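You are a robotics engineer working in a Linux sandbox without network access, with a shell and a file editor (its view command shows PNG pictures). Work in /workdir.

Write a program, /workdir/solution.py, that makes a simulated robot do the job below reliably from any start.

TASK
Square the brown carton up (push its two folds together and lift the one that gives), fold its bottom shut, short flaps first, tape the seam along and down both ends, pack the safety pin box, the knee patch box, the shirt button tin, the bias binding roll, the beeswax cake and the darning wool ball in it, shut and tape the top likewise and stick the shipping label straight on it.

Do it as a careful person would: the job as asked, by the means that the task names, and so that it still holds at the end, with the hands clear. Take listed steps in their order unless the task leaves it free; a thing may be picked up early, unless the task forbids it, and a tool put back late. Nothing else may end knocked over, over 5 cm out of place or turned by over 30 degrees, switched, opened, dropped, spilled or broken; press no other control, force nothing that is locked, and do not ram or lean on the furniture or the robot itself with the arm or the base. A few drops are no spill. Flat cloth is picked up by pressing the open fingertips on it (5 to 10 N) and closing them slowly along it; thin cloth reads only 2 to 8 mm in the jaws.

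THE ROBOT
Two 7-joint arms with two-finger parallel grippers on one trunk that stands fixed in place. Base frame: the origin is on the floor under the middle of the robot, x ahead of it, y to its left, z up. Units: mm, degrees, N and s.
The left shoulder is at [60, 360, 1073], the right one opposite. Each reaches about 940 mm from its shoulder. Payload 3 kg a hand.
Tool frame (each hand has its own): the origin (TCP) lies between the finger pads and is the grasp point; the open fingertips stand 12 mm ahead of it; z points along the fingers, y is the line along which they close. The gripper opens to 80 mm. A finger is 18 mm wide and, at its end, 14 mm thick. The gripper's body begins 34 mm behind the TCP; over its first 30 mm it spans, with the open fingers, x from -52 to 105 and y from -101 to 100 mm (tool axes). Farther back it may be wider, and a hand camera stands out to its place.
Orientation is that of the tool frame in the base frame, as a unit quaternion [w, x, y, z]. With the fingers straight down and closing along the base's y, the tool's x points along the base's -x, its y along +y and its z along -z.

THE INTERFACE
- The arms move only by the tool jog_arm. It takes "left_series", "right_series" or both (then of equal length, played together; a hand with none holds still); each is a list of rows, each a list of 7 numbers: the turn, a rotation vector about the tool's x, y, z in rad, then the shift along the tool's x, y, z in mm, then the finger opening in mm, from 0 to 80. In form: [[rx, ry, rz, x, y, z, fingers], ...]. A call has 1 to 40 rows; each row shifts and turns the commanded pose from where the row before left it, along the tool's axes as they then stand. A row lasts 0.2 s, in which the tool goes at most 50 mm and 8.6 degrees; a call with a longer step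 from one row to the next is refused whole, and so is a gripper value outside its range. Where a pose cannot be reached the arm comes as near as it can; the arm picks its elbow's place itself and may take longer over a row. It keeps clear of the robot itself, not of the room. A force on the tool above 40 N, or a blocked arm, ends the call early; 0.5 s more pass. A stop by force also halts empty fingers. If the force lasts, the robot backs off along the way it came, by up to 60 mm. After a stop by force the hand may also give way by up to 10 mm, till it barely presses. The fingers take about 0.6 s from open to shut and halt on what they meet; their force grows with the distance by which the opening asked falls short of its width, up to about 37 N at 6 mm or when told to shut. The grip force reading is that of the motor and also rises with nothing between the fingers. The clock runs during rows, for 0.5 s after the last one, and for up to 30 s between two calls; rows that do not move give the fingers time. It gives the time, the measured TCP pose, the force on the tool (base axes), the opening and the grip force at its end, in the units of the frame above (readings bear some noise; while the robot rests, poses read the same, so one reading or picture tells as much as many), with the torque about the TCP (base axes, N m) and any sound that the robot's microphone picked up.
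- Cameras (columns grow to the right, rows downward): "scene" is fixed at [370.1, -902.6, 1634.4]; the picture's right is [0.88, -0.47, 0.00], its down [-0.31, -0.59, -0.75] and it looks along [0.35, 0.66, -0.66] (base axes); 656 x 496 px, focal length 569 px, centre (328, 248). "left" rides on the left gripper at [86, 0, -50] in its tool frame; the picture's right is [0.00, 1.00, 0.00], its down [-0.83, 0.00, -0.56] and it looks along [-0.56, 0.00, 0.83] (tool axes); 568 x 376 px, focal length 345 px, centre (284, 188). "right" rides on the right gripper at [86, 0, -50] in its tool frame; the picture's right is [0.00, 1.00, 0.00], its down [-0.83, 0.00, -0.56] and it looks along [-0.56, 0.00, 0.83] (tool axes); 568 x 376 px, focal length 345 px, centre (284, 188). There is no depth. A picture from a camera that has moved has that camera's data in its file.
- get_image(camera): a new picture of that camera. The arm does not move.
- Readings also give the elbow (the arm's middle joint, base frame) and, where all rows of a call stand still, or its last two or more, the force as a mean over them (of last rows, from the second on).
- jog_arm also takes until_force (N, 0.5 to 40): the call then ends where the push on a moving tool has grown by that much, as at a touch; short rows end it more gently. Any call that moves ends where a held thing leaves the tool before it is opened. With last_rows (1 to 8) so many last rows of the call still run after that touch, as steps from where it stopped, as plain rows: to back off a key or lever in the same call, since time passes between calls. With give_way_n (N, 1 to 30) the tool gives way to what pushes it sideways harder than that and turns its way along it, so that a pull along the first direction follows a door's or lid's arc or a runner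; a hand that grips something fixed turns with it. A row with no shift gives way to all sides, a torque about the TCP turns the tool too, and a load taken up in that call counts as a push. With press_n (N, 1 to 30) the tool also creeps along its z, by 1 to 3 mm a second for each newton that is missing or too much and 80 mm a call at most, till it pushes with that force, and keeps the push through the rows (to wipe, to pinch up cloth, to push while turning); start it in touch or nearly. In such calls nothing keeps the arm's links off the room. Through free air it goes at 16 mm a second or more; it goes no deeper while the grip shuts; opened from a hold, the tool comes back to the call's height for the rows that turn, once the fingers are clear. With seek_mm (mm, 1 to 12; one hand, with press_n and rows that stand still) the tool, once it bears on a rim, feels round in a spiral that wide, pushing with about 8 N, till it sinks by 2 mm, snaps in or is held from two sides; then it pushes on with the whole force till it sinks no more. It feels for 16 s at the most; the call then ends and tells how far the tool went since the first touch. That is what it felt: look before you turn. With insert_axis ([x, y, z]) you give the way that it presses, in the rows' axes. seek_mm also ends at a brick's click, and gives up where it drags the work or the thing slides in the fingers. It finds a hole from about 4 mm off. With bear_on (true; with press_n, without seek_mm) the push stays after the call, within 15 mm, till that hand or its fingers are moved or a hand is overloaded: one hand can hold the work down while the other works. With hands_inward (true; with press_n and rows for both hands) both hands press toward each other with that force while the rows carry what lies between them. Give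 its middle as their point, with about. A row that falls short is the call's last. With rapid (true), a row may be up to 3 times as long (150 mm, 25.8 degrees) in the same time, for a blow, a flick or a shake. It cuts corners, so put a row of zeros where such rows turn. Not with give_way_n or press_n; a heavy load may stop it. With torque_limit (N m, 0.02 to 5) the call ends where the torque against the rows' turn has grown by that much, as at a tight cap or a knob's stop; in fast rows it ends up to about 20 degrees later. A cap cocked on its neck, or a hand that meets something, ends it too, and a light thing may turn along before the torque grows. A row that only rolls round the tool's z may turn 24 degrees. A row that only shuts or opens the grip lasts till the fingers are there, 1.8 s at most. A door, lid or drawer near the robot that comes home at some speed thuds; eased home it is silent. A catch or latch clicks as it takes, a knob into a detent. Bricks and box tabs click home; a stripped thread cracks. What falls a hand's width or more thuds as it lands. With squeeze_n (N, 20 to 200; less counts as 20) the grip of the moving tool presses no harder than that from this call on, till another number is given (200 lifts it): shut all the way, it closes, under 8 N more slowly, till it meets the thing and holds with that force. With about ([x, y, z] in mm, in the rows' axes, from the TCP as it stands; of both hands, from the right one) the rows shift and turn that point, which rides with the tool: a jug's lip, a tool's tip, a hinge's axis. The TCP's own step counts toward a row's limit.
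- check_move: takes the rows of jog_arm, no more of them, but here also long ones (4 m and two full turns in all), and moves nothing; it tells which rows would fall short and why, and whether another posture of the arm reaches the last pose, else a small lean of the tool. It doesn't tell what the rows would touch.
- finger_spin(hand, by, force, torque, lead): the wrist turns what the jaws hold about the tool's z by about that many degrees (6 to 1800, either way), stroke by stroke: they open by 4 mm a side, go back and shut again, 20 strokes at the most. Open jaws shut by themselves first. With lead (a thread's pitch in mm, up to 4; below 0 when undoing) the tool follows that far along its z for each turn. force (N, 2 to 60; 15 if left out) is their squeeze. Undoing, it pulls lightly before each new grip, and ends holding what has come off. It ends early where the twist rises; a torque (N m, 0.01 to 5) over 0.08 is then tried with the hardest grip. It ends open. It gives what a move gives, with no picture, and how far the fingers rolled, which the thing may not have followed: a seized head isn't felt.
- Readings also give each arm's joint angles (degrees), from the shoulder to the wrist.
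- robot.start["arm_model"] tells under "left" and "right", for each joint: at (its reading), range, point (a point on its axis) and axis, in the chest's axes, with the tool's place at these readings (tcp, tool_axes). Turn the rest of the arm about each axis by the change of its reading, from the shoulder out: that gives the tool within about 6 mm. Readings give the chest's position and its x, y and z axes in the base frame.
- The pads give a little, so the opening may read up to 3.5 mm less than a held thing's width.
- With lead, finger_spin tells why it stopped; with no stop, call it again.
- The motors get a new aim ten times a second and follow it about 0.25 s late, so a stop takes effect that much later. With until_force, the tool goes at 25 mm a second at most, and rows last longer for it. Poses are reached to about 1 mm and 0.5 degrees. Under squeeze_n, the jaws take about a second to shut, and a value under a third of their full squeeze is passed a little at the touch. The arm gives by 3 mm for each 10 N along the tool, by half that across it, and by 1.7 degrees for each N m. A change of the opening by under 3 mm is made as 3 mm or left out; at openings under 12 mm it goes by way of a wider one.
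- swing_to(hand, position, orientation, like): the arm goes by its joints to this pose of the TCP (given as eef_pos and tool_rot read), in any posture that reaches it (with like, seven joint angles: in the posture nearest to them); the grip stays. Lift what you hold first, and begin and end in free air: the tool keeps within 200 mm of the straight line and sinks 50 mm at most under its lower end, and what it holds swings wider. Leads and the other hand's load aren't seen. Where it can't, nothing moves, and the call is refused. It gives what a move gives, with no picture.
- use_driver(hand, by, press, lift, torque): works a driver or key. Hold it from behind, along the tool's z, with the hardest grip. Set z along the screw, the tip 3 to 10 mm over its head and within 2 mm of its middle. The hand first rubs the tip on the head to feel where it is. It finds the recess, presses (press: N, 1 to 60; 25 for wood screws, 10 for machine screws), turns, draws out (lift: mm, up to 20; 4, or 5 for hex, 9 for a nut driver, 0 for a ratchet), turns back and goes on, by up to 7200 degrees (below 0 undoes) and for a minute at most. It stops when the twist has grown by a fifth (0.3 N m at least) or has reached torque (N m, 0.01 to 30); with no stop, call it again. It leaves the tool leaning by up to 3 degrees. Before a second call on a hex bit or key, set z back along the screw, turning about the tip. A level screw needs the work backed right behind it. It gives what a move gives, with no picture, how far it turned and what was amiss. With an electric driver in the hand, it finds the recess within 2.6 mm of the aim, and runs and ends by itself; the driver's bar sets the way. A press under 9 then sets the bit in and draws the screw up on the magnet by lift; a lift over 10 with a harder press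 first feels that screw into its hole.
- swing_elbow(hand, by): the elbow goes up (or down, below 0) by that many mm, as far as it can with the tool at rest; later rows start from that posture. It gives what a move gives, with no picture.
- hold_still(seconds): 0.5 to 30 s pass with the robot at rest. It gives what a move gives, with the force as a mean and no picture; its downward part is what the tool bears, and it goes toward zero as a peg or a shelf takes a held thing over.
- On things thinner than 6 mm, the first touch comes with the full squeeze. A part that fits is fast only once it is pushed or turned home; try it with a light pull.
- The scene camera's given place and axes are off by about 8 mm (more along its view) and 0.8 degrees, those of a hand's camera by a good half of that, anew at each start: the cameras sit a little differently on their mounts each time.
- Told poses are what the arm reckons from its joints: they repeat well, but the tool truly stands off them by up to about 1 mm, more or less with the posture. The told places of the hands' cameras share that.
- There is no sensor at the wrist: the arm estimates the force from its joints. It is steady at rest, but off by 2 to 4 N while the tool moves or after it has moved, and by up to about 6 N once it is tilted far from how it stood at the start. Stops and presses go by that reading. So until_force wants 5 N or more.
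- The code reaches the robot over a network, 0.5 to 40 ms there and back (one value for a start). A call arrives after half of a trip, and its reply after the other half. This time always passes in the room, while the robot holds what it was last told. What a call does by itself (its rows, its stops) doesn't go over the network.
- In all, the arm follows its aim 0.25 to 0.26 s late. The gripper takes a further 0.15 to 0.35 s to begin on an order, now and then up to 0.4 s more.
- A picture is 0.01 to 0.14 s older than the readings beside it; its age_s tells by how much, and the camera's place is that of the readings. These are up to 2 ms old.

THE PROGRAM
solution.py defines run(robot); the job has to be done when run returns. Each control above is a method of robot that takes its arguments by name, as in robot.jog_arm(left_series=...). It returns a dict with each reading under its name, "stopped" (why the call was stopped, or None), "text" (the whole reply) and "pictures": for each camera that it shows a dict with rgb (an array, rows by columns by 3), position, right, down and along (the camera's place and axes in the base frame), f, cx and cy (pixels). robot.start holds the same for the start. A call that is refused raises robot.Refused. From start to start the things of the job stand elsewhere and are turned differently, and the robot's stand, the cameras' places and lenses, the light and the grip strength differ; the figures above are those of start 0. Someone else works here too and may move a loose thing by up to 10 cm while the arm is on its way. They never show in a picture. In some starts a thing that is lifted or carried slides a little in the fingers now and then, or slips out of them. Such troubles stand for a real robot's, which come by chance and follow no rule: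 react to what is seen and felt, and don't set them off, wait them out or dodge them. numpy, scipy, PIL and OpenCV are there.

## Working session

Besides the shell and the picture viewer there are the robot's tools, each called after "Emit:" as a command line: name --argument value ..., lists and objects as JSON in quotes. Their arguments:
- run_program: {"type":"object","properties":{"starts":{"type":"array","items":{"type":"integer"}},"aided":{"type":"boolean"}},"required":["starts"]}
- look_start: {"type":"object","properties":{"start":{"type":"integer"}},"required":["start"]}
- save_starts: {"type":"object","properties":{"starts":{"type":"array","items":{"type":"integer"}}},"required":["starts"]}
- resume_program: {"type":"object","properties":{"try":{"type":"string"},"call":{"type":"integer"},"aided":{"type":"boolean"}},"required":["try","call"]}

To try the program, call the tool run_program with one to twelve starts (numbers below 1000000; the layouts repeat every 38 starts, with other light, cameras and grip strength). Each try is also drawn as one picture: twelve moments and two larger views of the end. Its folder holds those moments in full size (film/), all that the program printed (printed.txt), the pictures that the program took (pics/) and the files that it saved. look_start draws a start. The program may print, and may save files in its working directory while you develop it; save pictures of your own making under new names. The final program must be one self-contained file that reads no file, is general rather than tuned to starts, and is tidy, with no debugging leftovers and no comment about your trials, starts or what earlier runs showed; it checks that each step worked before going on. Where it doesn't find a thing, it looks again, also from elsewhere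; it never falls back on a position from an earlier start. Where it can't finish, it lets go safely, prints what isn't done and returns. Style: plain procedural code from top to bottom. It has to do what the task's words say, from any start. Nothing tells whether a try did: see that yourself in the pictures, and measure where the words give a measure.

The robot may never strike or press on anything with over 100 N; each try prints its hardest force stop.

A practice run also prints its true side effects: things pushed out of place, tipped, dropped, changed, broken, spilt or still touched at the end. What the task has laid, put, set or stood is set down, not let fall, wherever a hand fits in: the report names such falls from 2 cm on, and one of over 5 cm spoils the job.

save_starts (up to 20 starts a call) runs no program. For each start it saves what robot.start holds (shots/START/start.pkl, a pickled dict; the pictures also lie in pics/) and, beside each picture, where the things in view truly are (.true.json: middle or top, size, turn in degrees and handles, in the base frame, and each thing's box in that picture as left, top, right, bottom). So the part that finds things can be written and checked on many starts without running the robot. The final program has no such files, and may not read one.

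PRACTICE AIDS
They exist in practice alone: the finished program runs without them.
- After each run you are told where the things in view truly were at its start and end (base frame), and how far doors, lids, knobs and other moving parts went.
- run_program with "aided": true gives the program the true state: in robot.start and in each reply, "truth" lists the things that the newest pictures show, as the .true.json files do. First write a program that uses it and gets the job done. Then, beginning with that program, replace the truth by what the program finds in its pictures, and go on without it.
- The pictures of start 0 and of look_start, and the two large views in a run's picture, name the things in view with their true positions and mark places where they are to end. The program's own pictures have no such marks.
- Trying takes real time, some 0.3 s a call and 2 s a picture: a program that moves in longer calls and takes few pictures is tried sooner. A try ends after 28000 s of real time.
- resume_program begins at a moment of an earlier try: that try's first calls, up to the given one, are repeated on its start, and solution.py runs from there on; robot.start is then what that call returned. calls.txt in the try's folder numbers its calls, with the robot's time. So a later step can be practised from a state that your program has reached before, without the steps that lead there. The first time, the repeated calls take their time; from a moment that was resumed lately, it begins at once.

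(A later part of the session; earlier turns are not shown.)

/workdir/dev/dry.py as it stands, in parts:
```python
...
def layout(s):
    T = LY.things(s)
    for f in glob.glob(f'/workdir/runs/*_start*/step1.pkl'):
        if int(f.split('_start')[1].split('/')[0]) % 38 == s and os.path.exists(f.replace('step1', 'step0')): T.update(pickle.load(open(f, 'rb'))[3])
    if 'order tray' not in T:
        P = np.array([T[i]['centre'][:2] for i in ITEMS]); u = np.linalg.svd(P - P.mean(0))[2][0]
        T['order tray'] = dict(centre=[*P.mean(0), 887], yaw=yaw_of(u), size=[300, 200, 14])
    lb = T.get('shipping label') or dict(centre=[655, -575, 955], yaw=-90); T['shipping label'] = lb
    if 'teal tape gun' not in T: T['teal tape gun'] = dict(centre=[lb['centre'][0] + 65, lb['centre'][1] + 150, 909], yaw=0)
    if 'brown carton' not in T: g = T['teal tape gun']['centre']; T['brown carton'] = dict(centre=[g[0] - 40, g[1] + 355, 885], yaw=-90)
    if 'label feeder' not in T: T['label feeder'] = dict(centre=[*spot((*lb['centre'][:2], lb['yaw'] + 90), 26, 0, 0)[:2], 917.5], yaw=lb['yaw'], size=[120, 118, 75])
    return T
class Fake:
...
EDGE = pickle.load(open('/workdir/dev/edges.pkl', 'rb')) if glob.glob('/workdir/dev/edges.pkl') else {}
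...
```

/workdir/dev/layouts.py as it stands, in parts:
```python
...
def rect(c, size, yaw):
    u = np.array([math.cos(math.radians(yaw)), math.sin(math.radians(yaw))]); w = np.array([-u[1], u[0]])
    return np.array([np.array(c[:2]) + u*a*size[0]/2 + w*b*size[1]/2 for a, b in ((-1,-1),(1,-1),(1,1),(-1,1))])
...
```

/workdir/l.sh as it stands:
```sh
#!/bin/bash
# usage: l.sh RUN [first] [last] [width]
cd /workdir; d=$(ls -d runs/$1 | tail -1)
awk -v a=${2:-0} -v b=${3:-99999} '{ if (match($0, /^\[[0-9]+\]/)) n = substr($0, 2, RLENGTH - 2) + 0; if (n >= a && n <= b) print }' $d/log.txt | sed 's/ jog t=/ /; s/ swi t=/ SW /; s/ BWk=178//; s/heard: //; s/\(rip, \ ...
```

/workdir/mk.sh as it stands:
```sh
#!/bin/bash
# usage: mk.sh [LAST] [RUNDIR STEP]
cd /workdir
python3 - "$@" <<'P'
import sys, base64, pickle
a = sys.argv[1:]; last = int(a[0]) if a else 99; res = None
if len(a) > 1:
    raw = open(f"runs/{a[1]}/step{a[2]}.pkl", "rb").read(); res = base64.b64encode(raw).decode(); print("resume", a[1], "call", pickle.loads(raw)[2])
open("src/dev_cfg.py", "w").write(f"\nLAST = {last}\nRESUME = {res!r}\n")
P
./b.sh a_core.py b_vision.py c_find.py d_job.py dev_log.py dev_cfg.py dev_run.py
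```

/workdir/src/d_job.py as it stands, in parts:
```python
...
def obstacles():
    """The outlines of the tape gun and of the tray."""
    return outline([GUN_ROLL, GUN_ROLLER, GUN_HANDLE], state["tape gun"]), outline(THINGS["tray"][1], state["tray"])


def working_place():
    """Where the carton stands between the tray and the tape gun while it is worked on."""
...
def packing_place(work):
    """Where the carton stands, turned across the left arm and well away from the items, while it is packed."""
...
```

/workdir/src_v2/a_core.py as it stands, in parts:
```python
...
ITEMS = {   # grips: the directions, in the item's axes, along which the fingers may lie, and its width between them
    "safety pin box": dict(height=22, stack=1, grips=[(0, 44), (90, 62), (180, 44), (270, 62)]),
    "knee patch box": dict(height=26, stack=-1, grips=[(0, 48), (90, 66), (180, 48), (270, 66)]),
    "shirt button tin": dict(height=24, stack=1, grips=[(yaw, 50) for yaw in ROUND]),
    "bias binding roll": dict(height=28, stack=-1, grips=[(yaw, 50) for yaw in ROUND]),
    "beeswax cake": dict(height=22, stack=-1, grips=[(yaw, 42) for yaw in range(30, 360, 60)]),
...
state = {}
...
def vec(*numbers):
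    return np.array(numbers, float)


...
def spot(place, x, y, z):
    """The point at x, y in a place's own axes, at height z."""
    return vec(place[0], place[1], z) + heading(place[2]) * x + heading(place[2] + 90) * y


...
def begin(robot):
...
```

```bash
cd /workdir && ./mk.sh 5 088_start27 4 && cat dev/walls.py dev/taping.py dev/views.py dev/st.py
```

```text
resume 088_start27 call 94
built
import sys, glob, pickle, os, re
sys.path.insert(0, '/workdir/dev')
from views import load
exec("".join(open(f'/workdir/src/{f}').read() for f in ('a_core.py', 'b_vision.py', 'c_find.py', 'd_job.py')))
rows = []
for run in sorted(glob.glob('/workdir/runs/' + sys.argv[1] + '*')):
    if not os.path.exists(run + '/step1.pkl'): continue
    state.update(pickle.load(open(run + '/step1.pkl', 'rb'))[1]); txt = open(run + '/log.txt').read(); row = []
    for step, top in ((5, BOTTOM), (14, TOP)):
        m = re.search(rf'==== {step} .*?\[(\d+)\] views_of_carton:\d+ photo left.*?\[(\d+)\] views_of_carton:\d+ photo right.*?-> \[(.*?)\]', txt, re.S)
        if not m: row += [np.zeros((330, 240, 3), np.uint8)] * 2; continue
        box = np.array(m.group(3).split(), float)
        for n, s in ((m.group(1), 1), (m.group(2), -1)):
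            v = load(f'{run}/views/{int(n):03d}.pkl')['view']
            b, h = np.meshgrid(np.arange(-40, 40, 1 / 3), np.arange(10, -100, -1 / 3))
            pts = spot(box, 0, 113.5 * s, top) + b[..., None] * sides(box)[0] + h[..., None] * Z
            px = project(v, pts).astype(np.float32); im = cv2.remap(v['rgb'], px[..., 0], px[..., 1], cv2.INTER_LINEAR)
            im = im.astype(float); im = np.clip((im - im.mean((0, 1))) * 3 + 128, 0, 255).astype(np.uint8)
            for k in range(0, 100, 10): im[30 + 3 * k, :12] = 255
            row.append(cv2.putText(im, f"{run[-2:]} {step} {'L' if s > 0 else 'R'}", (15, 20), 0, .6, (255, 0, 255), 2))
    rows.append(np.hstack(row))
rows = [r for r in rows if r.any()]; rows += [rows[0] * 0] * (len(rows) % 2)
im = np.vstack([np.hstack(rows[i:i + 2]) for i in range(0, len(rows), 2)]); cv2.imwrite('/tmp/m.png', im[..., ::-1])
import sys, glob, re, numpy as np, math
# prints roller positions relative to the true carton, per call, for the tapings of a run
for d in sorted(glob.glob(f'/workdir/runs/{sys.argv[1]}_start*')):
    C = None; out = []; base = None; fit = None
    for l in open(d + '/log.txt'):
        m = re.search(r' C\[(-?\d+), (-?\d+), (\d+)\]/(-?\d+)', l)
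        if m:
            x, y, z, yaw = map(float, m.groups()); yaw += 90; u = np.array([math.cos(math.radians(yaw)), math.sin(math.radians(yaw))]); C = np.array([x, y]) + u * (77 if z > 990 else -77); v = np.array([-u[1], u[0]])
        m = re.search(r'fit (bottom up|shut) .*-> \[ *(\S+) +(\S+) +(\S+) *\]', l)
        if m: fit = np.array([float(g) for g in m.groups()[1:]])
        if 'run_tape' in l or 'press:' in l:
            m = re.search(r'\|r (-?\d+),(-?\d+),(\S+) F=(\S+),(\S+),(\S+) g=(\S+)', l)
            if not m or ' swi ' in l: continue
            p = np.array([float(g) for g in m.groups()]); n = len(out)
            if n == 0: print('\n' + d[-8:], 'fit error across/along', np.round([(fit[:2] - C) @ u, (fit[:2] - C) @ v]), end=': ')
            if n == 1: base = p[3:6]
            out.append(1)
            if base is not None:
                F = p[3:6] - base; print(f"{'P' if 'press:' in l else ''}{(p[:2] - C) @ v:.0f},{p[2]:.0f}({F[:2] @ v:.0f},{F[2]:.0f}){'g' if p[6] > 22.9 else ''}{'r' * l.count('rip')}{'S' * l.count('snap')}", end=' ')
        elif 'put_gun_back' in l or l.startswith('===='): out = []; base = None
import pickle, glob, sys, cv2, numpy as np
def load(f):
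    d = pickle.load(open(f, 'rb')); p = d['pic']
    p['rgb'] = cv2.imdecode(np.frombuffer(p['png'], np.uint8), 1)[..., ::-1].copy()
    d['view'] = {**{k: np.asarray(v) for k, v in p.items() if k != 'png'}, 'hand': d['hand']}
    return d
def sheet(ims, cols=3, scale=1.0, path='/tmp/m.png'):
    h, w = int(376 * scale), int(568 * scale)
    ims = [cv2.resize(i, (w, h), interpolation=cv2.INTER_AREA) for i in ims]
    ims += [np.zeros_like(ims[0])] * (-len(ims) % cols)
    cv2.imwrite(path, np.vstack([np.hstack(ims[i:i + cols]) for i in range(0, len(ims), cols)])[..., ::-1])
if __name__ == '__main__':
    run = glob.glob(f'/workdir/runs/{sys.argv[1]}*')[0]; want = [int(v) for v in sys.argv[4:]]
    ds = [load(f) for f in sorted(glob.glob(run + '/views/*.pkl')) if not want or int(f[-7:-4]) in want]
    sheet([cv2.putText(d['view']['rgb'].copy(), str(d['n']), (5, 25), 0, .8, (255, 0, 255), 2) for d in ds], int(sys.argv[2]), float(sys.argv[3]))
import sys, glob, pickle, os, re
sys.path.insert(0, '/workdir/dev')
from views import load
exec("".join(open(f'/workdir/src/{f}').read() for f in ('a_core.py', 'b_vision.py', 'c_find.py', 'd_job.py')))
for run in sorted(glob.glob('/workdir/runs/088_*')):
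    if not os.path.exists(run + '/step1.pkl'): continue
    state.update(pickle.load(open(run + '/step1.pkl', 'rb'))[1])
    txt = open(run + '/log.txt').read().split('\n'); cur = None; out = []
    for l in txt:
        m = re.match(r'   find (.*) \[(.*?)\] true', l)
        if m: cur = m.group(1), np.array(m.group(2).split(), float)
        m = re.match(r'\[(\d+)\] still_there', l)
        if m:
            d = load(f'{run}/views/{int(m.group(1)):03d}.pkl'); v = coloured(d['view'], min(80, ITEMS[cur[0]]['grips'][0][1] + 20))
            name, place = cur; colour, parts, _ = THINGS[name]
            def area2(pl):
                inside = project(v, placed([block(range(-15, 16, 3), range(-15, 16, 3), (10, 15, 20))], pl)[0])
                return read(v["masks"][colour], inside).sum() / max(read(v["clear"], inside).sum(), 1)
            def area(pl):
                cover = np.zeros(v['clear'].shape, np.uint8)
                cv2.fillConvexPoly(cover, cv2.convexHull(np.round(project(v, placed(parts, pl)[0])).astype(np.int32)), 1)
                return v['masks'][colour][(cover > 0) & v['clear']].mean()
            p, share = fit_shape(lambda x: placed(parts, x), colour, place, (10, 10, 2), [v])
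            out.append(f"{name.split()[-2][:4]} {share:.2f}/{np.linalg.norm(p[:2]-place[:2]):.0f} a{area(place):.2f} b{area2(place):.2f}")
    print(run[-7:], " | ".join(out[:7]))
```

```bash
cd /workdir && (OMP_NUM_THREADS=1 nohup python3 dev/dry.py "list(range(38))" 8 > /tmp/dry_all.txt 2>&1 &)
```

```text
(no output)
```

Emit:
resume_program --try "088_start27" --call 94 --aided true

```text
start 27: the program ran to its end; ended at 356 s after 75 calls; force stops 0; side effects: none; picture: runs/091_start27/film.png
truly, at the start (base frame, mm): brown carton middle [685.0, -60.0, 882.0], turned -90.0 degrees; safety pin box middle [846.0, 138.0, 896.0], turned 82.0 degrees; brown carton inside top [645.0, -60.0, 958.0], turned -90.0 degrees; knee patch box middle [865.0, 228.0, 898.0], turned 74.0 degrees; shirt button tin middle [884.0, 318.0, 897.0], turned 82.0 degrees; bias binding roll middle [756.0, 156.0, 899.0], turned 74.0 degrees; beeswax cake middle [775.0, 246.0, 896.0], turned 82.0 degrees; darning wool ball middle [794.0, 336.0, 901.0], turned 74.0 degrees; shipping label middle [634.0, -560.0, 955.0], turned -90.0 degrees; brown carton back bottom flap middle [601.0, -210.0, 891.0], turned to 0.0 degrees (shut 90.0, open 0.0); brown carton right bottom flap middle [605.0, -245.0, 884.0], turned to -0.0 degrees (shut 90.0, open 0.0); rubber stamp middle [720.0, 510.0, 919.0], turned -90.0 degrees; repair ticket middle [620.0, 510.0, 881.0], turned -90.0 degrees; brown carton back wall middle [685.0, -210.0, 891.0], turned to 178.0 degrees (shut 90.0, open 0.0); brown carton front bottom flap middle [601.0, -60.0, 882.0], turned to 0.0 degrees (shut 90.0, open 0.0); brown carton right wall middle [685.0, -245.0, 884.0], turned to 2.0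 degrees (shut 90.0, open 0.0)
truly, at the end (base frame, mm): brown carton middle [670.0, -27.0, 1035.0], turned -87.0 degrees; safety pin box middle [846.0, 138.0, 896.0], turned 82.0 degrees; knee patch box middle [865.0, 228.0, 898.0], turned 74.0 degrees; shirt button tin middle [884.0, 318.0, 897.0], turned 82.0 degrees; bias binding roll middle [756.0, 156.0, 899.0], turned 74.0 degrees; beeswax cake middle [775.0, 246.0, 896.0], turned 82.0 degrees; darning wool ball middle [794.0, 336.0, 901.0], turned 74.0 degrees; shipping label middle [634.0, -560.0, 955.0], turned -90.0 degrees; brown carton left wall middle [665.0, 84.0, 958.0], turned to 89.7 degrees (shut 90.0, open 0.0); brown carton right wall middle [675.0, -139.0, 958.0], turned to 89.7 degrees (shut 90.0, open 0.0); brown carton left bottom flap middle [709.0, 48.0, 959.0], turned to 89.9 degrees (shut 90.0, open 0.0); brown carton right bottom flap middle [715.0, -99.0, 958.0], turned to 89.9 degrees (shut 90.0, open 0.0); brown carton left top flap middle [586.0, 82.0, 958.0], turned to -1.3 degrees (shut 90.0, open 0.0); brown carton right top flap middle [595.0, -142.0, 959.0], turned to 1.2 degrees (shut 90.0, open 0.0); brown carton front top flap middle [587.0, -31.0, 1035.0], turned to 0.7 degrees (shut 90.0, open 0.0); brown carton front bottom flap middle [716.0, -25.0, 997.0], turned to 90.3 degrees (shut 90.0, open 0.0)
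truly, parts that move: brown carton back bottom flap turns from 90 (shut) to 0 (open) degrees: 0 at the start, -11.2 to 90.3 on the way, 90.3 at the end; brown carton right bottom flap turns from 90 (shut) to 0 (open) degrees: -0 at the start, -0 to 90 on the way, 89.9 at the end; brown carton back wall turns from 90 (shut) to 0 (open) degrees: 178 at the start, 89.6 to 178 on the way, 90.3 at the end; brown carton front bottom flap turns from 90 (shut) to 0 (open) degrees: 0 at the start, -6.5 to 90.3 on the way, 90.3 at the end; brown carton right wall turns from 90 (shut) to 0 (open) degrees: 2 at the start, 2 to 90.4 on the way, 89.7 at the end; brown carton left bottom flap turns from 90 (shut) to 0 (open) degrees: 0 at the start, 0 to 90 on the way, 89.9 at the end; brown carton left wall turns from 90 (shut) to 0 (open) degrees: 2 at the start, 2 to 90.4 on the way, 89.7 at the end; brown carton back top flap turns from 90 (shut) to 0 (open) degrees: 0 at the start, 0 to 0.6 on the way, 0.3 at the end
The tape gun slipped out of the fingers.
ALL DONE
```

```bash
cd /workdir; ./l.sh 091_start27 94 200 210; cat /tmp/dry_all.txt | head -60
```

```text
[95] views_of_carton:696 SW 200 |l 604,41,1063.4 F=-1.7,0.9,12.2 g=35.0 |r 638,-238,1254.0 F=0.6,-0.5,0.2 g=79.7 q=2,6,7,85,10,89,-86 C[532, -52, 1001]/-81/90 
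[96] views_of_carton:697 photo right
[97] views_of_carton:696 SW 202 |l 604,41,1063.4 F=-0.1,-0.9,12.9 g=35.1 |r 486,-191,1253.7 F=1.2,0.8,-0.5 g=79.7 q=19,-23,0,118,5,76,-31
[98] views_of_carton:697 photo right
   fit bottom up [619.5 -31.9   2.9] -> [608.7 -39.3   9.6] shear 90.0 share 0.96 [92. 88. 91. 88.]
[99] take_gun:1091 SW 204 |l 605,41,1063.4 F=0.2,-0.4,12.9 g=35.1 |r 665,-438,1113.4 F=1.0,-0.1,-0.3 g=79.7 q=-6,9,-1,100,0,70,-7 C[533, -52, 1001]/-81/90 
[100] has_moved:583 photo right
   find tape gun [ 7.104e+02 -4.193e+02 -4.000e-01] true ([710.0, -420.0, 909.0], 0.0)
[101] take_gun:1095 207 |l 605,41,1063.4 F=0.5,-1.9,12.3 g=35.1 |r 665,-438,958.7 F=1.4,-0.5,0.8 g=39.7 C[532, -52, 1001]/-81/90 
[102] take_gun:1096 209 |l 605,41,1063.4 F=0.8,-1.6,11.9 g=35.1 |r 666,-438,923.7 F=0.9,0.0,0.7 g=39.7
[103] take_gun:1097 210 |l 605,41,1063.4 F=0.9,-1.8,11.8 g=35.1 |r 666,-437,923.6 F=0.1,0.1,0.1 g=21.9
[104] take_gun:1100 212 |l 605,41,1063.4 F=0.5,-1.4,12.2 g=35.1 |r 665,-438,1053.4 F=0.7,-0.6,-4.7 g=21.9 <tape [709, -421, 1038]/0/1>
[105] run_tape:1140 219 |l 605,41,1067.4 F=1.0,-0.9,5.8 g=35.7 |r 619,-184,1195.1 F=1.3,3.3,4.0 g=0.0 TIGHT r j5=-159 <thud> <stopped in row 28 (right hand): the held thing left the tool> C[533, -52, 1001]/-81/
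[106] after_dropping_gun:1202 220 |l 605,41,1067.4 F=1.2,-0.6,5.6 g=35.7 |r 619,-185,1198.2 F=1.6,3.9,3.9 g=49.7 TIGHT r j5=-158
[107] park:305 SW 225 |l 605,42,1067.3 F=0.6,-0.7,5.7 g=35.7 |r 420,-430,1230.4 F=0.9,0.2,0.4 g=49.7 q=-10,-34,-0,128,-0,86,-11 C[533, -52, 1001]/-80/90 BBFk=85 
[108] hold_seam:951 227 |l 597,35,1063.5 F=-1.0,0.1,14.6 g=35.3 C[528, -58, 1001]/-79/90 
[109] look_down:568 SW 232 |l 598,35,1063.5 F=-0.3,-0.1,13.5 g=35.4 |r 719,-280,1270.4 F=1.3,0.6,1.7 g=49.7 q=5,0,3,101,-6,45,-170
[110] look_down:569 photo right
[111] look_down:568 SW 234 |l 597,35,1063.5 F=-0.6,0.2,13.4 g=35.4 |r 519,-280,1270.6 F=0.7,1.6,1.5 g=49.7 q=13,-35,-1,135,-10,47,-163
[112] look_down:569 photo right
   find tape gun [ 759.8 -401.1  117.7] true ([709.0, -421.0, 1038.0], 0.0)
[113] views_of_carton:696 SW 238 |l 598,35,1063.5 F=0.5,0.0,13.1 g=35.4 |r 627,-245,1253.7 F=-0.1,-0.4,0.6 g=49.7 q=6,4,2,88,10,88,-87 C[529, -58, 1001]/-79/90 
[114] views_of_carton:697 photo right
[115] views_of_carton:696 SW 240 |l 597,35,1063.5 F=0.5,0.4,13.4 g=35.4 |r 476,-198,1253.4 F=0.1,-0.4,0.3 g=49.7 q=19,-25,1,120,5,77,-32 C[528, -58, 1001]/-79/90 
[116] views_of_carton:697 photo right
   fit bottom up [608.7 -39.3   9.6] -> [604.8 -42.4  11.2] shear 89.5 share 0.98 [93. 88. 91. 88.]
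[117] take_gun:1091 SW 243 |l 598,35,1063.5 F=0.1,1.2,14.0 g=35.4 |r 797,-432,1113.8 F=1.9,0.7,-1.4 g=49.7 q=-6,39,1,55,-0,85,-123 C[529, -58, 1001]/-79/90 
[118] has_moved:583 photo right
   find tape gun [ 758.5 -400.7  116.5] true ([709.0, -421.0, 1038.0], 0.0)
[119] take_gun:1095 247 |l 598,35,1063.5 F=0.4,0.7,13.9 g=35.4 |r 795,-433,958.4 F=0.9,0.4,0.8 g=39.7 <tape [759, -400, 909]/117/0>
[120] take_gun:1096 248 |l 598,35,1063.5 F=0.6,0.5,13.8 g=35.4 |r 794,-433,923.2 F=0.9,0.2,-0.6 g=39.7
[121] take_gun:1097 250 |l 598,35,1063.5 F=0.5,0.6,14.0 g=35.4 |r 795,-433,923.5 F=1.4,-0.7,-0.9 g=21.9
[122] take_gun:1100 255 |l 598,35,1063.5 F=0.6,1.8,13.2 g=35.4 |r 665,-438,1054.0 F=1.0,1.1,-5.1 g=21.9 <tape [711, -419, 1039]/0/0>
[123] run_tape:1140 262 |l 598,35,1063.5 F=0.0,1.6,13.7 g=35.5 |r 618,-187,1194.8 F=0.6,4.2,0.3 g=21.9 TIGHT r j5=-160
[124] press:1133 263 |l 598,35,1063.5 F=0.1,1.9,13.5 g=35.5 |r 616,-177,1195.3 F=0.7,3.1,1.1 g=21.9 TIGHT r j5=-158
[125] press:1133 263 |l 598,35,1063.5 F=0.4,2.2,13.1 g=35.5 |r 615,-174,1195.2 F=1.1,3.9,0.1 g=21.9 TIGHT r j5=-158
[126] press:1133 264 |l 598,35,1063.5 F=-0.4,2.7,13.6 g=35.5 |r 615,-170,1195.4 F=1.4,1.8,-0.6 g=21.9 TIGHT r j5=-157
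[127] press:1133 265 |l 598,35,1063.5 F=-0.4,2.7,13.7 g=35.5 |r 615,-169,1194.7 F=1.7,0.6,0.3 g=21.9 TIGHT r j5=-157
[128] run_tape:1143 269 |l 598,34,1063.5 F=0.4,1.6,13.0 g=35.5 |r 611,-148,1257.0 F=0.0,4.7,0.3 g=21.9 <rip, rip>
[129] press:1133 270 |l 598,34,1063.5 F=0.6,1.5,12.9 g=35.5 |r 610,-148,1250.4 F=1.6,3.6,5.5 g=21.9 <rip>
[130] press:1133 271 |l 598,34,1063.5 F=0.9,1.4,12.9 g=35.5 |r 610,-148,1250.4 F=0.4,3.2,8.4 g=21.9
[131] run_tape:1146 273 |l 597,34,1063.5 F=0.6,1.6,12.9 g=35.5 |r 606,-126,1250.5 F=1.1,1.0,8.6 g=21.9 <rip> C[528, -58, 1001]/-79/90 
[132] run_tape:1149 276 |l 704,449,1248.8 F=0.0,-0.7,-0.7 g=36.0 |r 606,-126,1250.4 F=-0.5,3.5,9.9 g=21.9
[133] run_tape:1150 SW 279 |l 705,450,1252.9 F=0.4,-0.3,-0.7 g=36.0 |r 606,-125,1250.4 F=0.0,3.4,9.8 g=21.9 q=-51,6,45,93,-2,62,-6 C[529, -58, 1001]/-79/90 
[134] run_tape:1151 286 |r 545,182,1188.9 F=0.5,3.0,6.6 g=22.1 <rip+ rip> C[528, -56, 1002]/-79/90 
[135] run_tape:1153 288 |r 534,238,1087.2 F=1.7,2.3,3.3 g=22.0 <rip> C[528, -55, 1003]/-79/90 
[136] run_tape:1155 292 |l 592,-30,1079.9 F=1.2,-0.3,0.0 g=20.0 |r 533,238,1087.2 F=0.8,3.8,4.3 g=22.0 C[528, -56, 1002]/-79/90 
[137] run_tape:1156 293 |l 593,-30,1061.7 F=0.5,-1.6,2.1 g=20.1 |r 533,238,1087.1 F=1.0,3.8,4.6 g=22.0 C[528, -57, 1002]/-79/90 
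[138] bear_down:937 294 |l 593,-31,1061.5 F=0.3,-3.5,7.6 g=20.3 |r 533,238,1087.2 F=1.1,3.7,4.4 g=22.0 C[529, -57, 1002]/-79/90 
[139] bear_down:937 295 |l 593,-31,1061.4 F=1.5,-3.4,11.4 g=20.3 |r 533,238,1087.3 F=0.9,3.5,4.6 g=22.0 C[528, -57, 1002]/-79/90 
[140] bear_down:937 295 |l 593,-31,1061.3 F=1.5,-3.2,13.4 g=20.3 |r 533,238,1087.3 F=0.9,3.6,4.5 g=22.0 C[528, -58, 1001]/-79/90 
[141] bear_down:937 296 |l 593,-31,1061.3 F=1.5,-3.2,13.5 g=20.3 |r 533,238,1087.3 F=0.9,3.6,4.6 g=22.0
[142] bear_down:937 297 |l 593,-31,1061.3 F=0.9,-4.3,15.2 g=20.3 |r 533,238,1087.3 F=0.8,3.9,4.6 g=22.0 C[528, -57, 1001]/-79/90 
[143] run_tape:1159 300 |l 593,-31,1061.2 F=0.8,-4.4,15.2 g=20.3 |r 528,264,1073.7 F=0.2,4.4,-0.3 g=21.9 C[528, -58, 1001]/-79/90 
[144] press:1133 301 |l 593,-31,1061.2 F=1.3,-4.8,14.9 g=20.2 |r 527,258,1078.4 F=-1.2,13.4,0.5 g=21.9 <rip>
[145] press:1133 302 |l 593,-31,1061.2 F=1.1,-5.2,15.1 g=20.2 |r 527,258,1078.4 F=-0.5,10.9,-0.3 g=21.9
[146] press:1133 303 |l 593,-31,1061.2 F=0.8,-4.5,15.3 g=20.2 |r 530,249,1090.0 F=0.7,9.7,-0.2 g=21.9 <rip>
[147] press:1133 304 |l 593,-31,1061.2 F=1.1,-5.2,15.1 g=20.2 |r 530,249,1090.2 F=0.5,11.4,0.3 g=21.9
[148] press:1133 305 |l 593,-31,1061.2 F=1.0,-5.1,15.2 g=20.2 |r 532,236,1101.6 F=-0.6,10.2,0.4 g=21.9 <rip>
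[149] run_tape:1163 306 |l 593,-31,1061.2 F=0.6,-4.5,15.2 g=20.2 |r 532,243,1100.5 F=0.9,4.0,0.4 g=21.9
[150] run_tape:1166 311 |l 705,450,1252.2 F=-1.1,-0.9,-1.1 g=20.0 C[528, -57, 1001]/-79/90 
[151] run_tape:1167 314 |r 538,216,1250.4 F=0.3,4.0,-0.1 g=21.9 <snap>
[152] run_tape:1169 316 |r 618,-181,1276.8 F=-0.3,4.9,0.3 g=21.9
[153] put_gun_back:1108 322 |r 664,-437,964.0 F=0.5,0.3,-3.3 g=21.9 <tape [713, -420, 949]/0/0>
[154] put_gun_back:1109 324 |r 665,-438,924.1 F=1.2,-0.9,-2.0 g=21.9 <tape [714, -420, 909]/0/0>
[155] put_gun_back:1110 326 |r 665,-438,924.1 F=0.6,-1.2,-0.6 g=49.9
[156] put_gun_back:1112 328 |r 665,-438,1173.8 F=0.9,1.5,-0.4 g=49.9
==== 5 laying it on its side call 156 cpu 6 [604.8 -42.4  11.2]
[157] views_of_carton:696 SW 330 |r 472,-200,1253.5 F=0.5,-0.5,0.6 g=49.9 q=19,-26,0,121,5,77,-32
[158] views_of_carton:696 SW 333 |l 472,116,1253.8 F=-0.4,-1.3,0.0 g=20.0 q=28,-20,1,116,4,75,-22
[159] views_of_carton:698 photo left
[160] views_of_carton:698 photo right
   fit bottom up [604.8 -42.4  11.2] -> [604.5 -40.8  11.3] shear 89.2 share 0.97 [89. 88. 88. 88.]
[161] tip_over:1050 SW 336 |r 590,-214,1149.6 F=-0.8,3.3,0.6 g=49.9 q=-34,14,29,114,74,100,-2
[162] tip_over:1050 SW 340 |l 525,112,1149.9 F=0.0,-1.5,-1.9 g=20.0 q=35,-12,-24,142,101,70,-8
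[163] both:1047 341 |l 529,92,1016.0 F=0.6,-1.4,-1.7 g=30.0 |r 585,-193,1016.4 F=-0.7,3.0,1.3 g=29.9
[164] both:1047 344 |l 535,73,1016.0 F=-4.6,15.0,0.6 g=30.1 |r 584,-174,1016.1 F=3.1,-11.2,3.7 g=30.0 C[530, -56, 1001]/-79/90 
[165] both:1047 345 |l 535,72,1064.9 F=-3.8,12.9,-3.5 g=30.1 |r 584,-175,1065.0 F=2.4,-11.9,0.6 g=30.0 C[529, -57, 1051]/-79/90 
[166] both:1047 351 |l 678,99,1066.2 F=-0.6,9.8,-1.6 g=30.1 |r 691,-153,1064.8 F=-0.7,-9.8,1.3 g=30.0 C[670, -27, 1096]/-87/180 
[167] both:1047 353 |l 678,99,1007.3 F=-1.5,11.3,-1.3 g=30.2 |r 691,-153,1006.1 F=-0.3,-9.7,0.4 g=30.0 C[671, -27, 1037]/-87/180 
[168] both:1047 355 |l 676,119,1008.1 F=0.0,-2.8,-2.5 g=30.0 |r 692,-171,1007.3 F=-0.3,3.2,1.1 g=29.9 C[670, -27, 1035]/-87/180 
[169] both:1047 356 |l 675,138,1150.1 F=0.4,-1.1,-2.2 g=30.0 |r 692,-192,1150.3 F=-1.5,2.9,2.2 g=29.9
5 484 [600. -70.  -0.] [ 600. -110.   55.];  6 532 [614. -10.   5.] [600. -35.  55.];  7 536 [618. -10.   5.] [601. -10.  55.];  8 536 [618. -10.   5.] [601. -10.  55.];  9 380 [600. -10.   5.] [600. -70.  55.];  10 432 [600. -10.   5.] [600. -65.  55.];  11 532 [614.  42.   9.] [600.  22.  55.];  12 428 [600.  -2.   5.] [600. -22.  55.];  13 436 [600. -10.   5.] [600. -50.  55.];  14 385 [600.   9.   6.] [600. -96.  55.];  25 435 [600. -15.   4.] [ 600. -110.   55.];  26 535 [617. -10.   5.] [600. -20.  55.];  27 535 [617. -30.   3.] [600. -65.  55.];  28 535 [617. -10.   5.] [600. -55.  55.];  29 485 [600.  48.  10.] [600.  28.  55.];  35 435 [600.   6.   6.] [600. -69.  55.];  36 385 [600.   9.   6.] [600. -76.  55.];  37 585 [667. -10.   5.] [650. -15.  55.];  0 536 [618. -50.   1.] [ 601. -110.   55.];  1 484 [600. -40.   2.] [ 600. -105.   55.];  2 388 [600. -10.   5.] [600. -80.  55.];  3 584 [666. -10.   5.] [649. -10.  55.];  4 480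 [600. -20.   4.] [600. -75.  55.];  15 485 [600.  -2.   5.] [600. -67.  55.];  16 485 [600. -10.   5.] [600. -60.  55.];  NO POSTURE 17 raise_long_flaps:314@raise_fl
TROUBLE 17 no posture reaches a pose raise_long_flaps:314@raise_fl
17 585 [667. -10.   5.] [ 650. -100.   55.];  18 485 [600. -10.   5.] [600. -30.  55.];  19 435 [600. -45.   2.] [ 600. -100.   55.];  20 485 [600. -65.  -0.] [ 600. -110.   55.];  21 535 [617. -25.   3.] [ 600. -105.   55.];  22 435 [600. -90.  -2.] [ 600. -110.   55.];  23 385 [600.  24.   8.] [600. -36.  55.];  24 585 [667. -10.   5.] [650. -20.  55.];  30 385 [600. -10.   5.] [ 600. -105.   55.];  31 485 [ 600. -100.   -3.] [ 600. -110.   55.];  32 435 [600.   9.   6.] [600.   9.  55.];  33 385 [600. -10.   5.] [600. -10.  55.];  NO POSTURE 34 splay_flaps:300@splay_lo
TROUBLE 34 no posture reaches a pose splay_flaps:300@splay_lo
34 584 [ 666. -105.   -4.] [ 649. -140.   55.];  push_folds:113@open_sle   obs r        -1 gun nose/hand  1: [12]
push_folds:114@open_sle   obs r         0 gun nose/hand  1: [12]
push_folds:122@open_sle   REACH r    -123 [  10.   55.   -7.   29.    0.   94. -109.]  1: [12]
stand_on_end:165@stand_on REACH r    -479 [-56. -19.  91. 169.  23. -32. -77.]  3: [0, 24, 12]
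stand_on_end:165@stand_on slack r       2 j6 [-56. -19.  91. 169.  23. -32. -77.]  3: [0, 12, 24]
stand_on_end:166@stand_on REACH r    -539 [-69. -25. 100. 164.  15. -32. -70.]  3: [0, 24, 12]
stand_on_end:166@stand_on slack r       2 j6 [-61. -41.  82. 166. -31. -32. -28.]  3: [0, 12, 24]
pinch:148@stand_on        REACH r    -544 [-73. -26. 102. 163.  15. -32. -70.]  3: [0, 24, 12]
pinch:148@stand_on        slack r       2 j6 [-73. -26. 102. 163.  15. -32. -70.]  3: [0, 12, 24]
stand_on_end:168@stand_on REACH r     -11 [-78. -23. 104. 156.   0. -32. -63.]  1: [0]
stand_on_end:168@stand_on slack r       2 j6 [-78. -23. 104. 156.   0. -32. -63.]  3: [0, 24, 12]
fold_shut:277@fold_bot    REACH l   -1068 [  30.   69.    4.    7.   -1.  120. -146.]  1: [34]
fold_shut:277@fold_bot    slack l       2 j4 [  29.   69.    3.    7.   -1.  117. -153.]  1: [34]
fold_shut:278@fold_bot    REACH l   -1660 [  35.   75.    4.   12.   -2.  118. -149.]  1: [34]
fold_shut:278@fold_bot    slack l       2 j4 [  32.   72.    4.    7.   -2.  115. -150.]  1: [34]
fold_shut:284@fold_bot    REACH l    -860 [  30.   32.    7.   75.   -0.   74. -148.]  1: [34]
fold_shut:285@fold_bot    REACH l    -282 [ 28.  67.  25.   7.  -3.  97. -73.]  1: [34]
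fold_shut:286@fold_bot    REACH l    -551 [ 22.  73. 115.   7. -90. 106. -59.]  1: [34]
fold_shut:286@fold_bot    slack l       2 j4 [ 28.  69.  25.   7.  -3.  93. -59.]  1: [34]
hold_seam:246@fold_bot    REACH l    -563 [ 23.  75. 111.   7. -90. 106. -59.]  1: [34]
hold_seam:246@fold_bot    slack l       2 j4 [ 23.  73. 111.   7. -90. 107. -59.]  1: [34]
run_tape:444@tape_bot     REACH l    -587 [  8.  65. 115.   7. -90. 120. -69.]  1: [34]
run_tape:444@tape_bot     slack l       2 j4 [ 23.  74. 111.   7. -90. 107. -59.]  1: [34]
run_tape:450@tape_bot     arms        -16 fore1/fore2  1: [34]
run_tape:451@tape_bot     arms        -22 fore1/fore2  1: [34]
run_tape:454@tape_bot     arms        -22 fore1/fore2  1: [34]
run_tape:457@tape_bot     arms        -31 fore1/fore2  7: [34, 31, 3, 17, 22]
run_tape:458@tape_bot     arms        -32 fore1/fore2  7: [34, 31, 22, 3, 17]
run_tape:461@tape_bot     REACH l    -663 [-14.  56.  98.   7. -90. 114.  -5.]  1: [34]
run_tape:461@tape_bot     arms        -26 fore1/fore2  1: [34]
run_tape:461@tape_bot     slack l       2 j4 [ 18.  54.  61.   7. -59. 120.  25.]  1: [34]
turn_for_packing:721@turn_forREACH l     -85 [ 47.  55.  -3.  24.   2. 100.  11.]  1: [34]
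splay_flaps:304@splay_lo  REACH l      -9 [ 17.  53.  19.  30.   2. 100. -96.]  1: [17]
take_item:565@pack_ite    obs l         7 beeswax cake/hand  1: [26]
take_item:567@pack_ite    obs l         7 beeswax cake/hand  1: [26]
set_in_carton:584@pack_iteREACH l     -55 [ -3.  54.  25.  30. -28. 119. -20.]  2: [8, 37]
run_tape:454@tape_top     obs r         5 order tray/hand  14: [2, 10, 16, 14, 30]
run_tape:457@tape_top     obs r         6 order tray/hand  14: [2, 10, 16, 14, 30]
take_label:633@label_to   slack r       4 j4 [-35. -27.  -6. 172.  86.  51. -24.]  1: [33]
take_label:634@label_to   slack r       6 j4 [-34. -26.  -6. 171.  87.  51. -24.]  1: [33]
take_label:636@label_to   slack r       8 j4 [-34. -31.  -7. 170.  89.  53. -26.]  1: [33]
```

View /workdir/runs/091_start27/film.png

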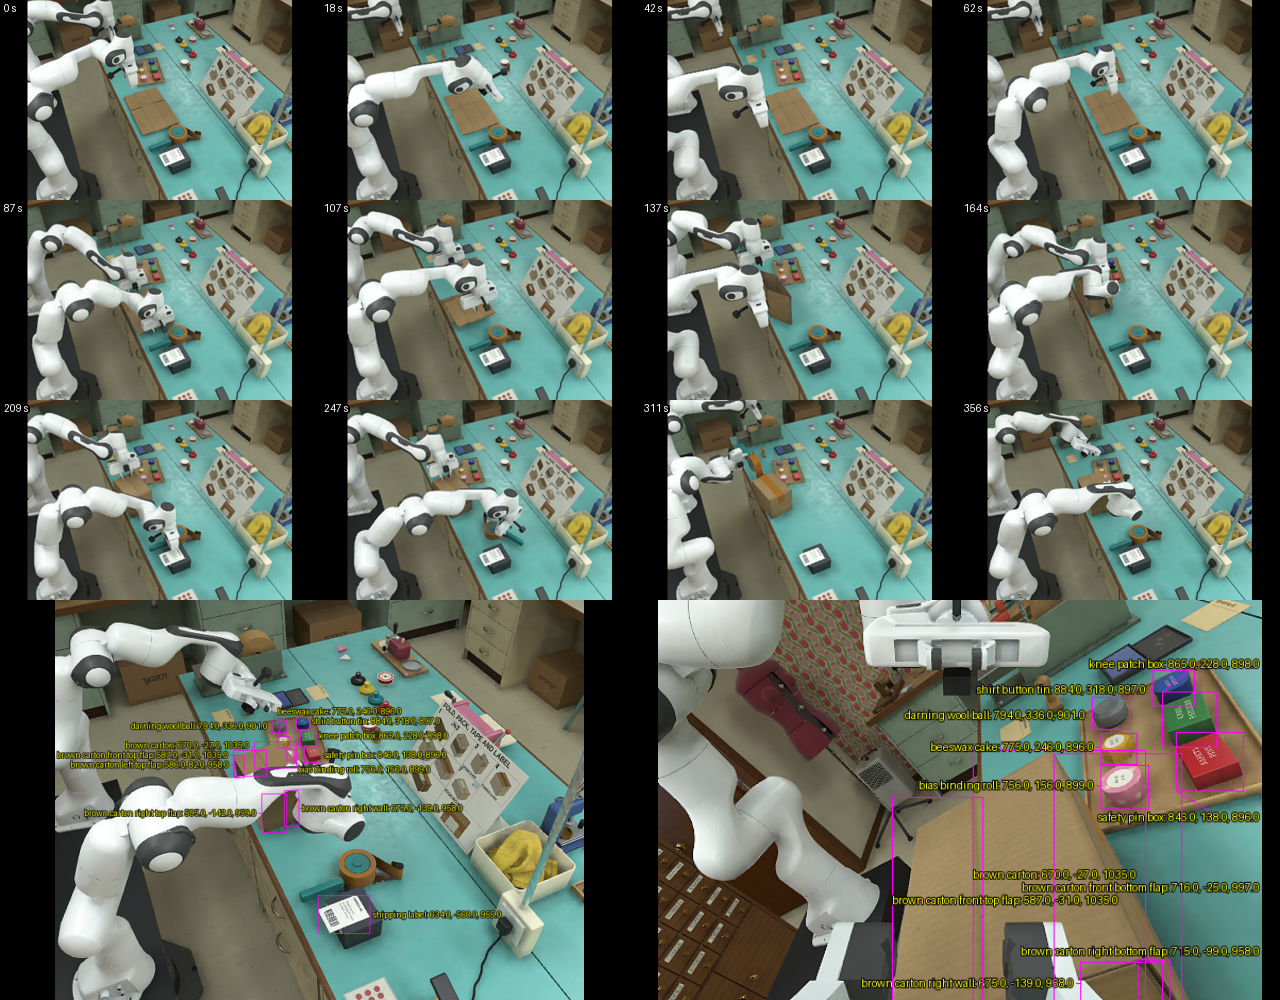

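```bash
cd /workdir && cp runs/088_start27/step1.pkl runs/091_start27/ && python3 dev/walls.py 091 && python3 -c "
import cv2; a=cv2.imread('/tmp/m.png'); cv2.imwrite('/tmp/w.png', a[:, :480])" && python3 dev/views.py 091_start27 2 1.0 159 160 && ls runs/091_start27/film | head -20; ./l.sh 088_start27 100 115 220
```

```text
00_0s.png
01_18s.png
02_42s.png
03_62s.png
04_87s.png
05_107s.png
06_137s.png
07_164s.png
08_209s.png
09_247s.png
10_311s.png
11_356s.png
[100] has_moved:555 photo right
   find tape gun [ 7.103e+02 -4.195e+02 -3.000e-01] true ([710.0, -420.0, 909.0], 0.0)
[101] take_gun:1065 208 |l 605,41,1063.4 F=0.2,-0.3,12.5 g=35.1 |r 665,-438,958.3 F=1.4,0.1,-0.8 g=39.7 C[532, -52, 1001]/-81/90 
[102] take_gun:1066 210 |l 605,41,1063.4 F=0.2,-0.6,12.1 g=35.1 |r 665,-437,924.2 F=0.4,-0.6,0.5 g=39.7
[103] take_gun:1067 211 |l 605,41,1063.4 F=0.3,-0.8,11.9 g=35.1 |r 665,-437,923.4 F=0.1,-0.7,0.3 g=21.9
[104] take_gun:1070 213 |l 605,41,1063.4 F=0.5,-0.6,11.6 g=35.1 |r 665,-437,1143.9 F=1.1,-1.7,-5.2 g=21.9 C[533, -52, 1001]/-81/90  <tape [709, -419, 1129]/0/1>
[105] run_tape:1110 220 |r 624,-219,1275.8 F=2.1,3.6,4.2 g=0.0 TIGHT r j5=-164 <thud> <stopped in row 27 (right hand): the held thing left the tool> C[533, -52, 1001]/-81/90 BBFk=85 
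[106] after_dropping_gun:1151 223 |l 605,41,1067.4 F=-0.3,-0.6,6.2 g=35.7 |r 600,-431,1249.8 F=3.7,1.9,1.0 g=49.7 C[533, -52, 1001]/-80/90 BBFk=85 
[107] hold_seam:921 225 |l 597,35,1063.4 F=-0.8,1.0,13.9 g=35.3 C[528, -58, 1001]/-79/90 
[108] take_gun:1061 SW 229 |l 597,35,1063.4 F=0.9,-0.2,12.6 g=35.3 |r 660,-195,1113.5 F=-0.1,-0.3,0.1 g=49.7 q=-4,12,22,97,-5,71,-185
[109] has_moved:555 photo right
   find tape gun [ 533.3 -274.6  -25.9] true ([709.0, -419.0, 1129.0], 0.0)
[110] take_gun:1061 SW 235 |l 597,35,1063.4 F=0.5,0.5,12.9 g=35.3 |r 485,-271,1113.8 F=0.5,0.6,-0.3 g=49.7 q=11,-22,1,135,0,66,38
[111] has_moved:555 photo right
   find tape gun [ 559.9 -129.    21.8] true ([709.0, -419.0, 1129.0], 0.0)
[112] take_gun:1061 SW 238 |l 597,35,1063.4 F=0.1,-0.6,12.7 g=35.3 |r 525,-162,1113.3 F=0.9,-1.1,-1.6 g=49.7 q=20,-9,3,122,1,66,1
[113] has_moved:555 photo right
   find tape gun [ 559.9 -128.3   20.4] true ([709.0, -419.0, 1129.0], 0.0)
[114] take_gun:1065 240 |l 600,35,1066.5 F=-0.8,-0.6,5.9 g=36.0 |r 531,-160,1001.2 F=-1.6,0.7,7.2 g=39.7 <stopped in row 5 (right hand): the force on the tool passed its limit at 55 N (the readings are from after the sto
   BACK OFF left
[115] back_off:310 242 |l 599,35,1070.2 F=-1.5,-0.6,2.0 g=48.1 |r 531,-159,1001.7 F=-1.8,-0.7,8.3 g=39.7 C[531, -57, 1001]/-79/90 BBFk=81 FBF=85 
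```

View /tmp/w.png

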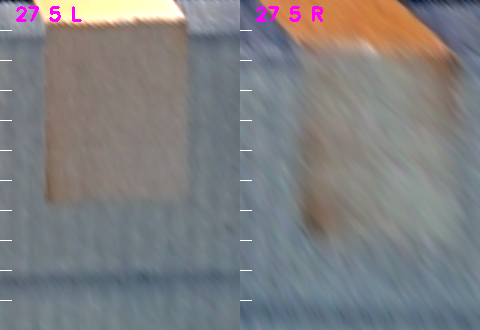

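View /tmp/m.png

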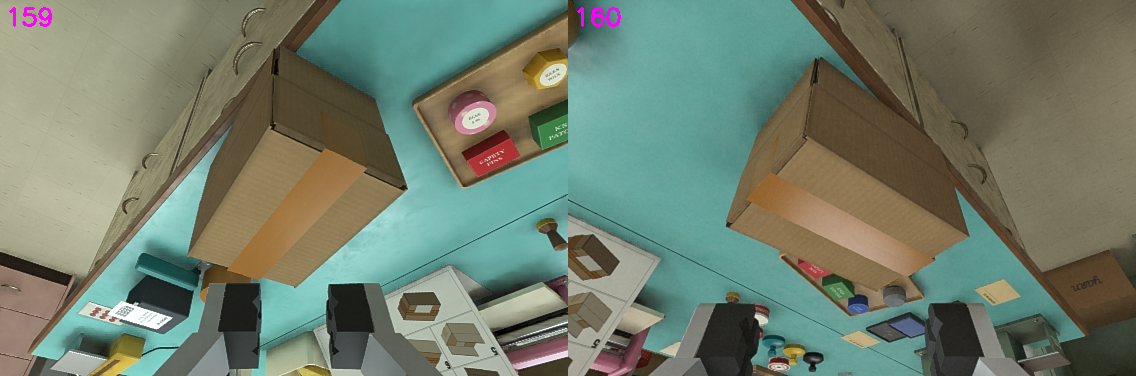

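```bash
cd /workdir && cat > dev/plan2.py <<'P'
import sys; sys.path.insert(0,'/workdir/dev')
import dry
from dry import *
W = np.full((2*520, 3*620, 3), 255, np.uint8)
for k, s in enumerate(eval(sys.argv[1])):
    T = layout(s); r = Fake(s, T); begin(r)
    for n, m in (('tray', 'order tray'), ('tape gun', 'teal tape gun'), ('label', 'shipping label'), *[(i, i) for i in ITEMS]): state[n] = vec(*T[m]['centre'][:2], T[m]['yaw'] + 90 * (n == 'label'))
    state['edge'] = EDGE.get(s, 585); ox, oy = k % 3 * 620, k // 3 * 520
    px = lambda P: np.array([[ox + 280 - p[1] / 2, oy + 500 - (p[0] - 50) / 2] for p in P]).astype(np.int32)
    for n, t in T.items():
        if 'size' in t and 'centre' in t and 'carton' not in n and 'gun' not in n and -650 < t['centre'][1] < 560 and t['centre'][0] < 1050: cv2.polylines(W, [px(LY.rect(t['centre'], t['size'], t['yaw']))], True, (0, 0, 255) if n in ITEMS else (120, 120, 120), 1)
    for p in px(obstacles()[0]): cv2.circle(W, tuple(p), 1, (128, 128, 0), -1)
    c = T['brown carton']; c = vec(*c['centre'][:2], c['yaw']); cv2.polylines(W, [px(LY.rect(spot(c, 75, 0, 0), (370, 242), c[2]))], True, (200, 200, 230), 1)
    w = working_place(); p = packing_place(w)
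    cv2.polylines(W, [px(LY.rect(w, (154, 227), w[2]))], True, (30, 80, 160), 2); cv2.polylines(W, [px(LY.rect(p, (154, 227), p[2]))], True, (0, 160, 0), 2)
    cv2.polylines(W, [px([(state['edge'], 560), (state['edge'], -650)])], False, (0, 0, 0), 1)
    for y in (360, -360): cv2.circle(W, tuple(px([(60, y)])[0]), 4, (0, 0, 0), -1)
    cv2.putText(W, f"{s} e{state['edge']} w{w} p{p}", (ox + 10, oy + 400), 0, .6, (0, 0, 0))
    print(s, state['tray'], state['tape gun'], state['label'], c)
cv2.imwrite('/tmp/m.png', W)
P
OMP_NUM_THREADS=1 python3 dev/plan2.py "[34,17,3,24,37,31]"
```

```text
34 [746. 138.   2.] [ 774. -470.    1.] [ 641. -643.   16.] [ 707. -126. -100.]
17 [ 740.  288. -168.] [ 723. -371.   -9.] [ 687. -560.   17.] [690. -13. -60.]
3 [ 789.  375. -161.] [ 751. -334.   -5.] [ 722. -508.  -12.] [714.  76. -80.]
24 [724. 332. 154.] [ 717. -382.    3.] [ 670. -535.   -1.] [680.   0. -74.]
37 [880. 282.  92.] [ 749. -410.    0.] [ 684. -560.    0.] [735. -60. -90.]
31 [717. 180. -93.] [ 660. -470.    0.] [ 584. -610.    0.] [ 635. -110.  -90.]
```

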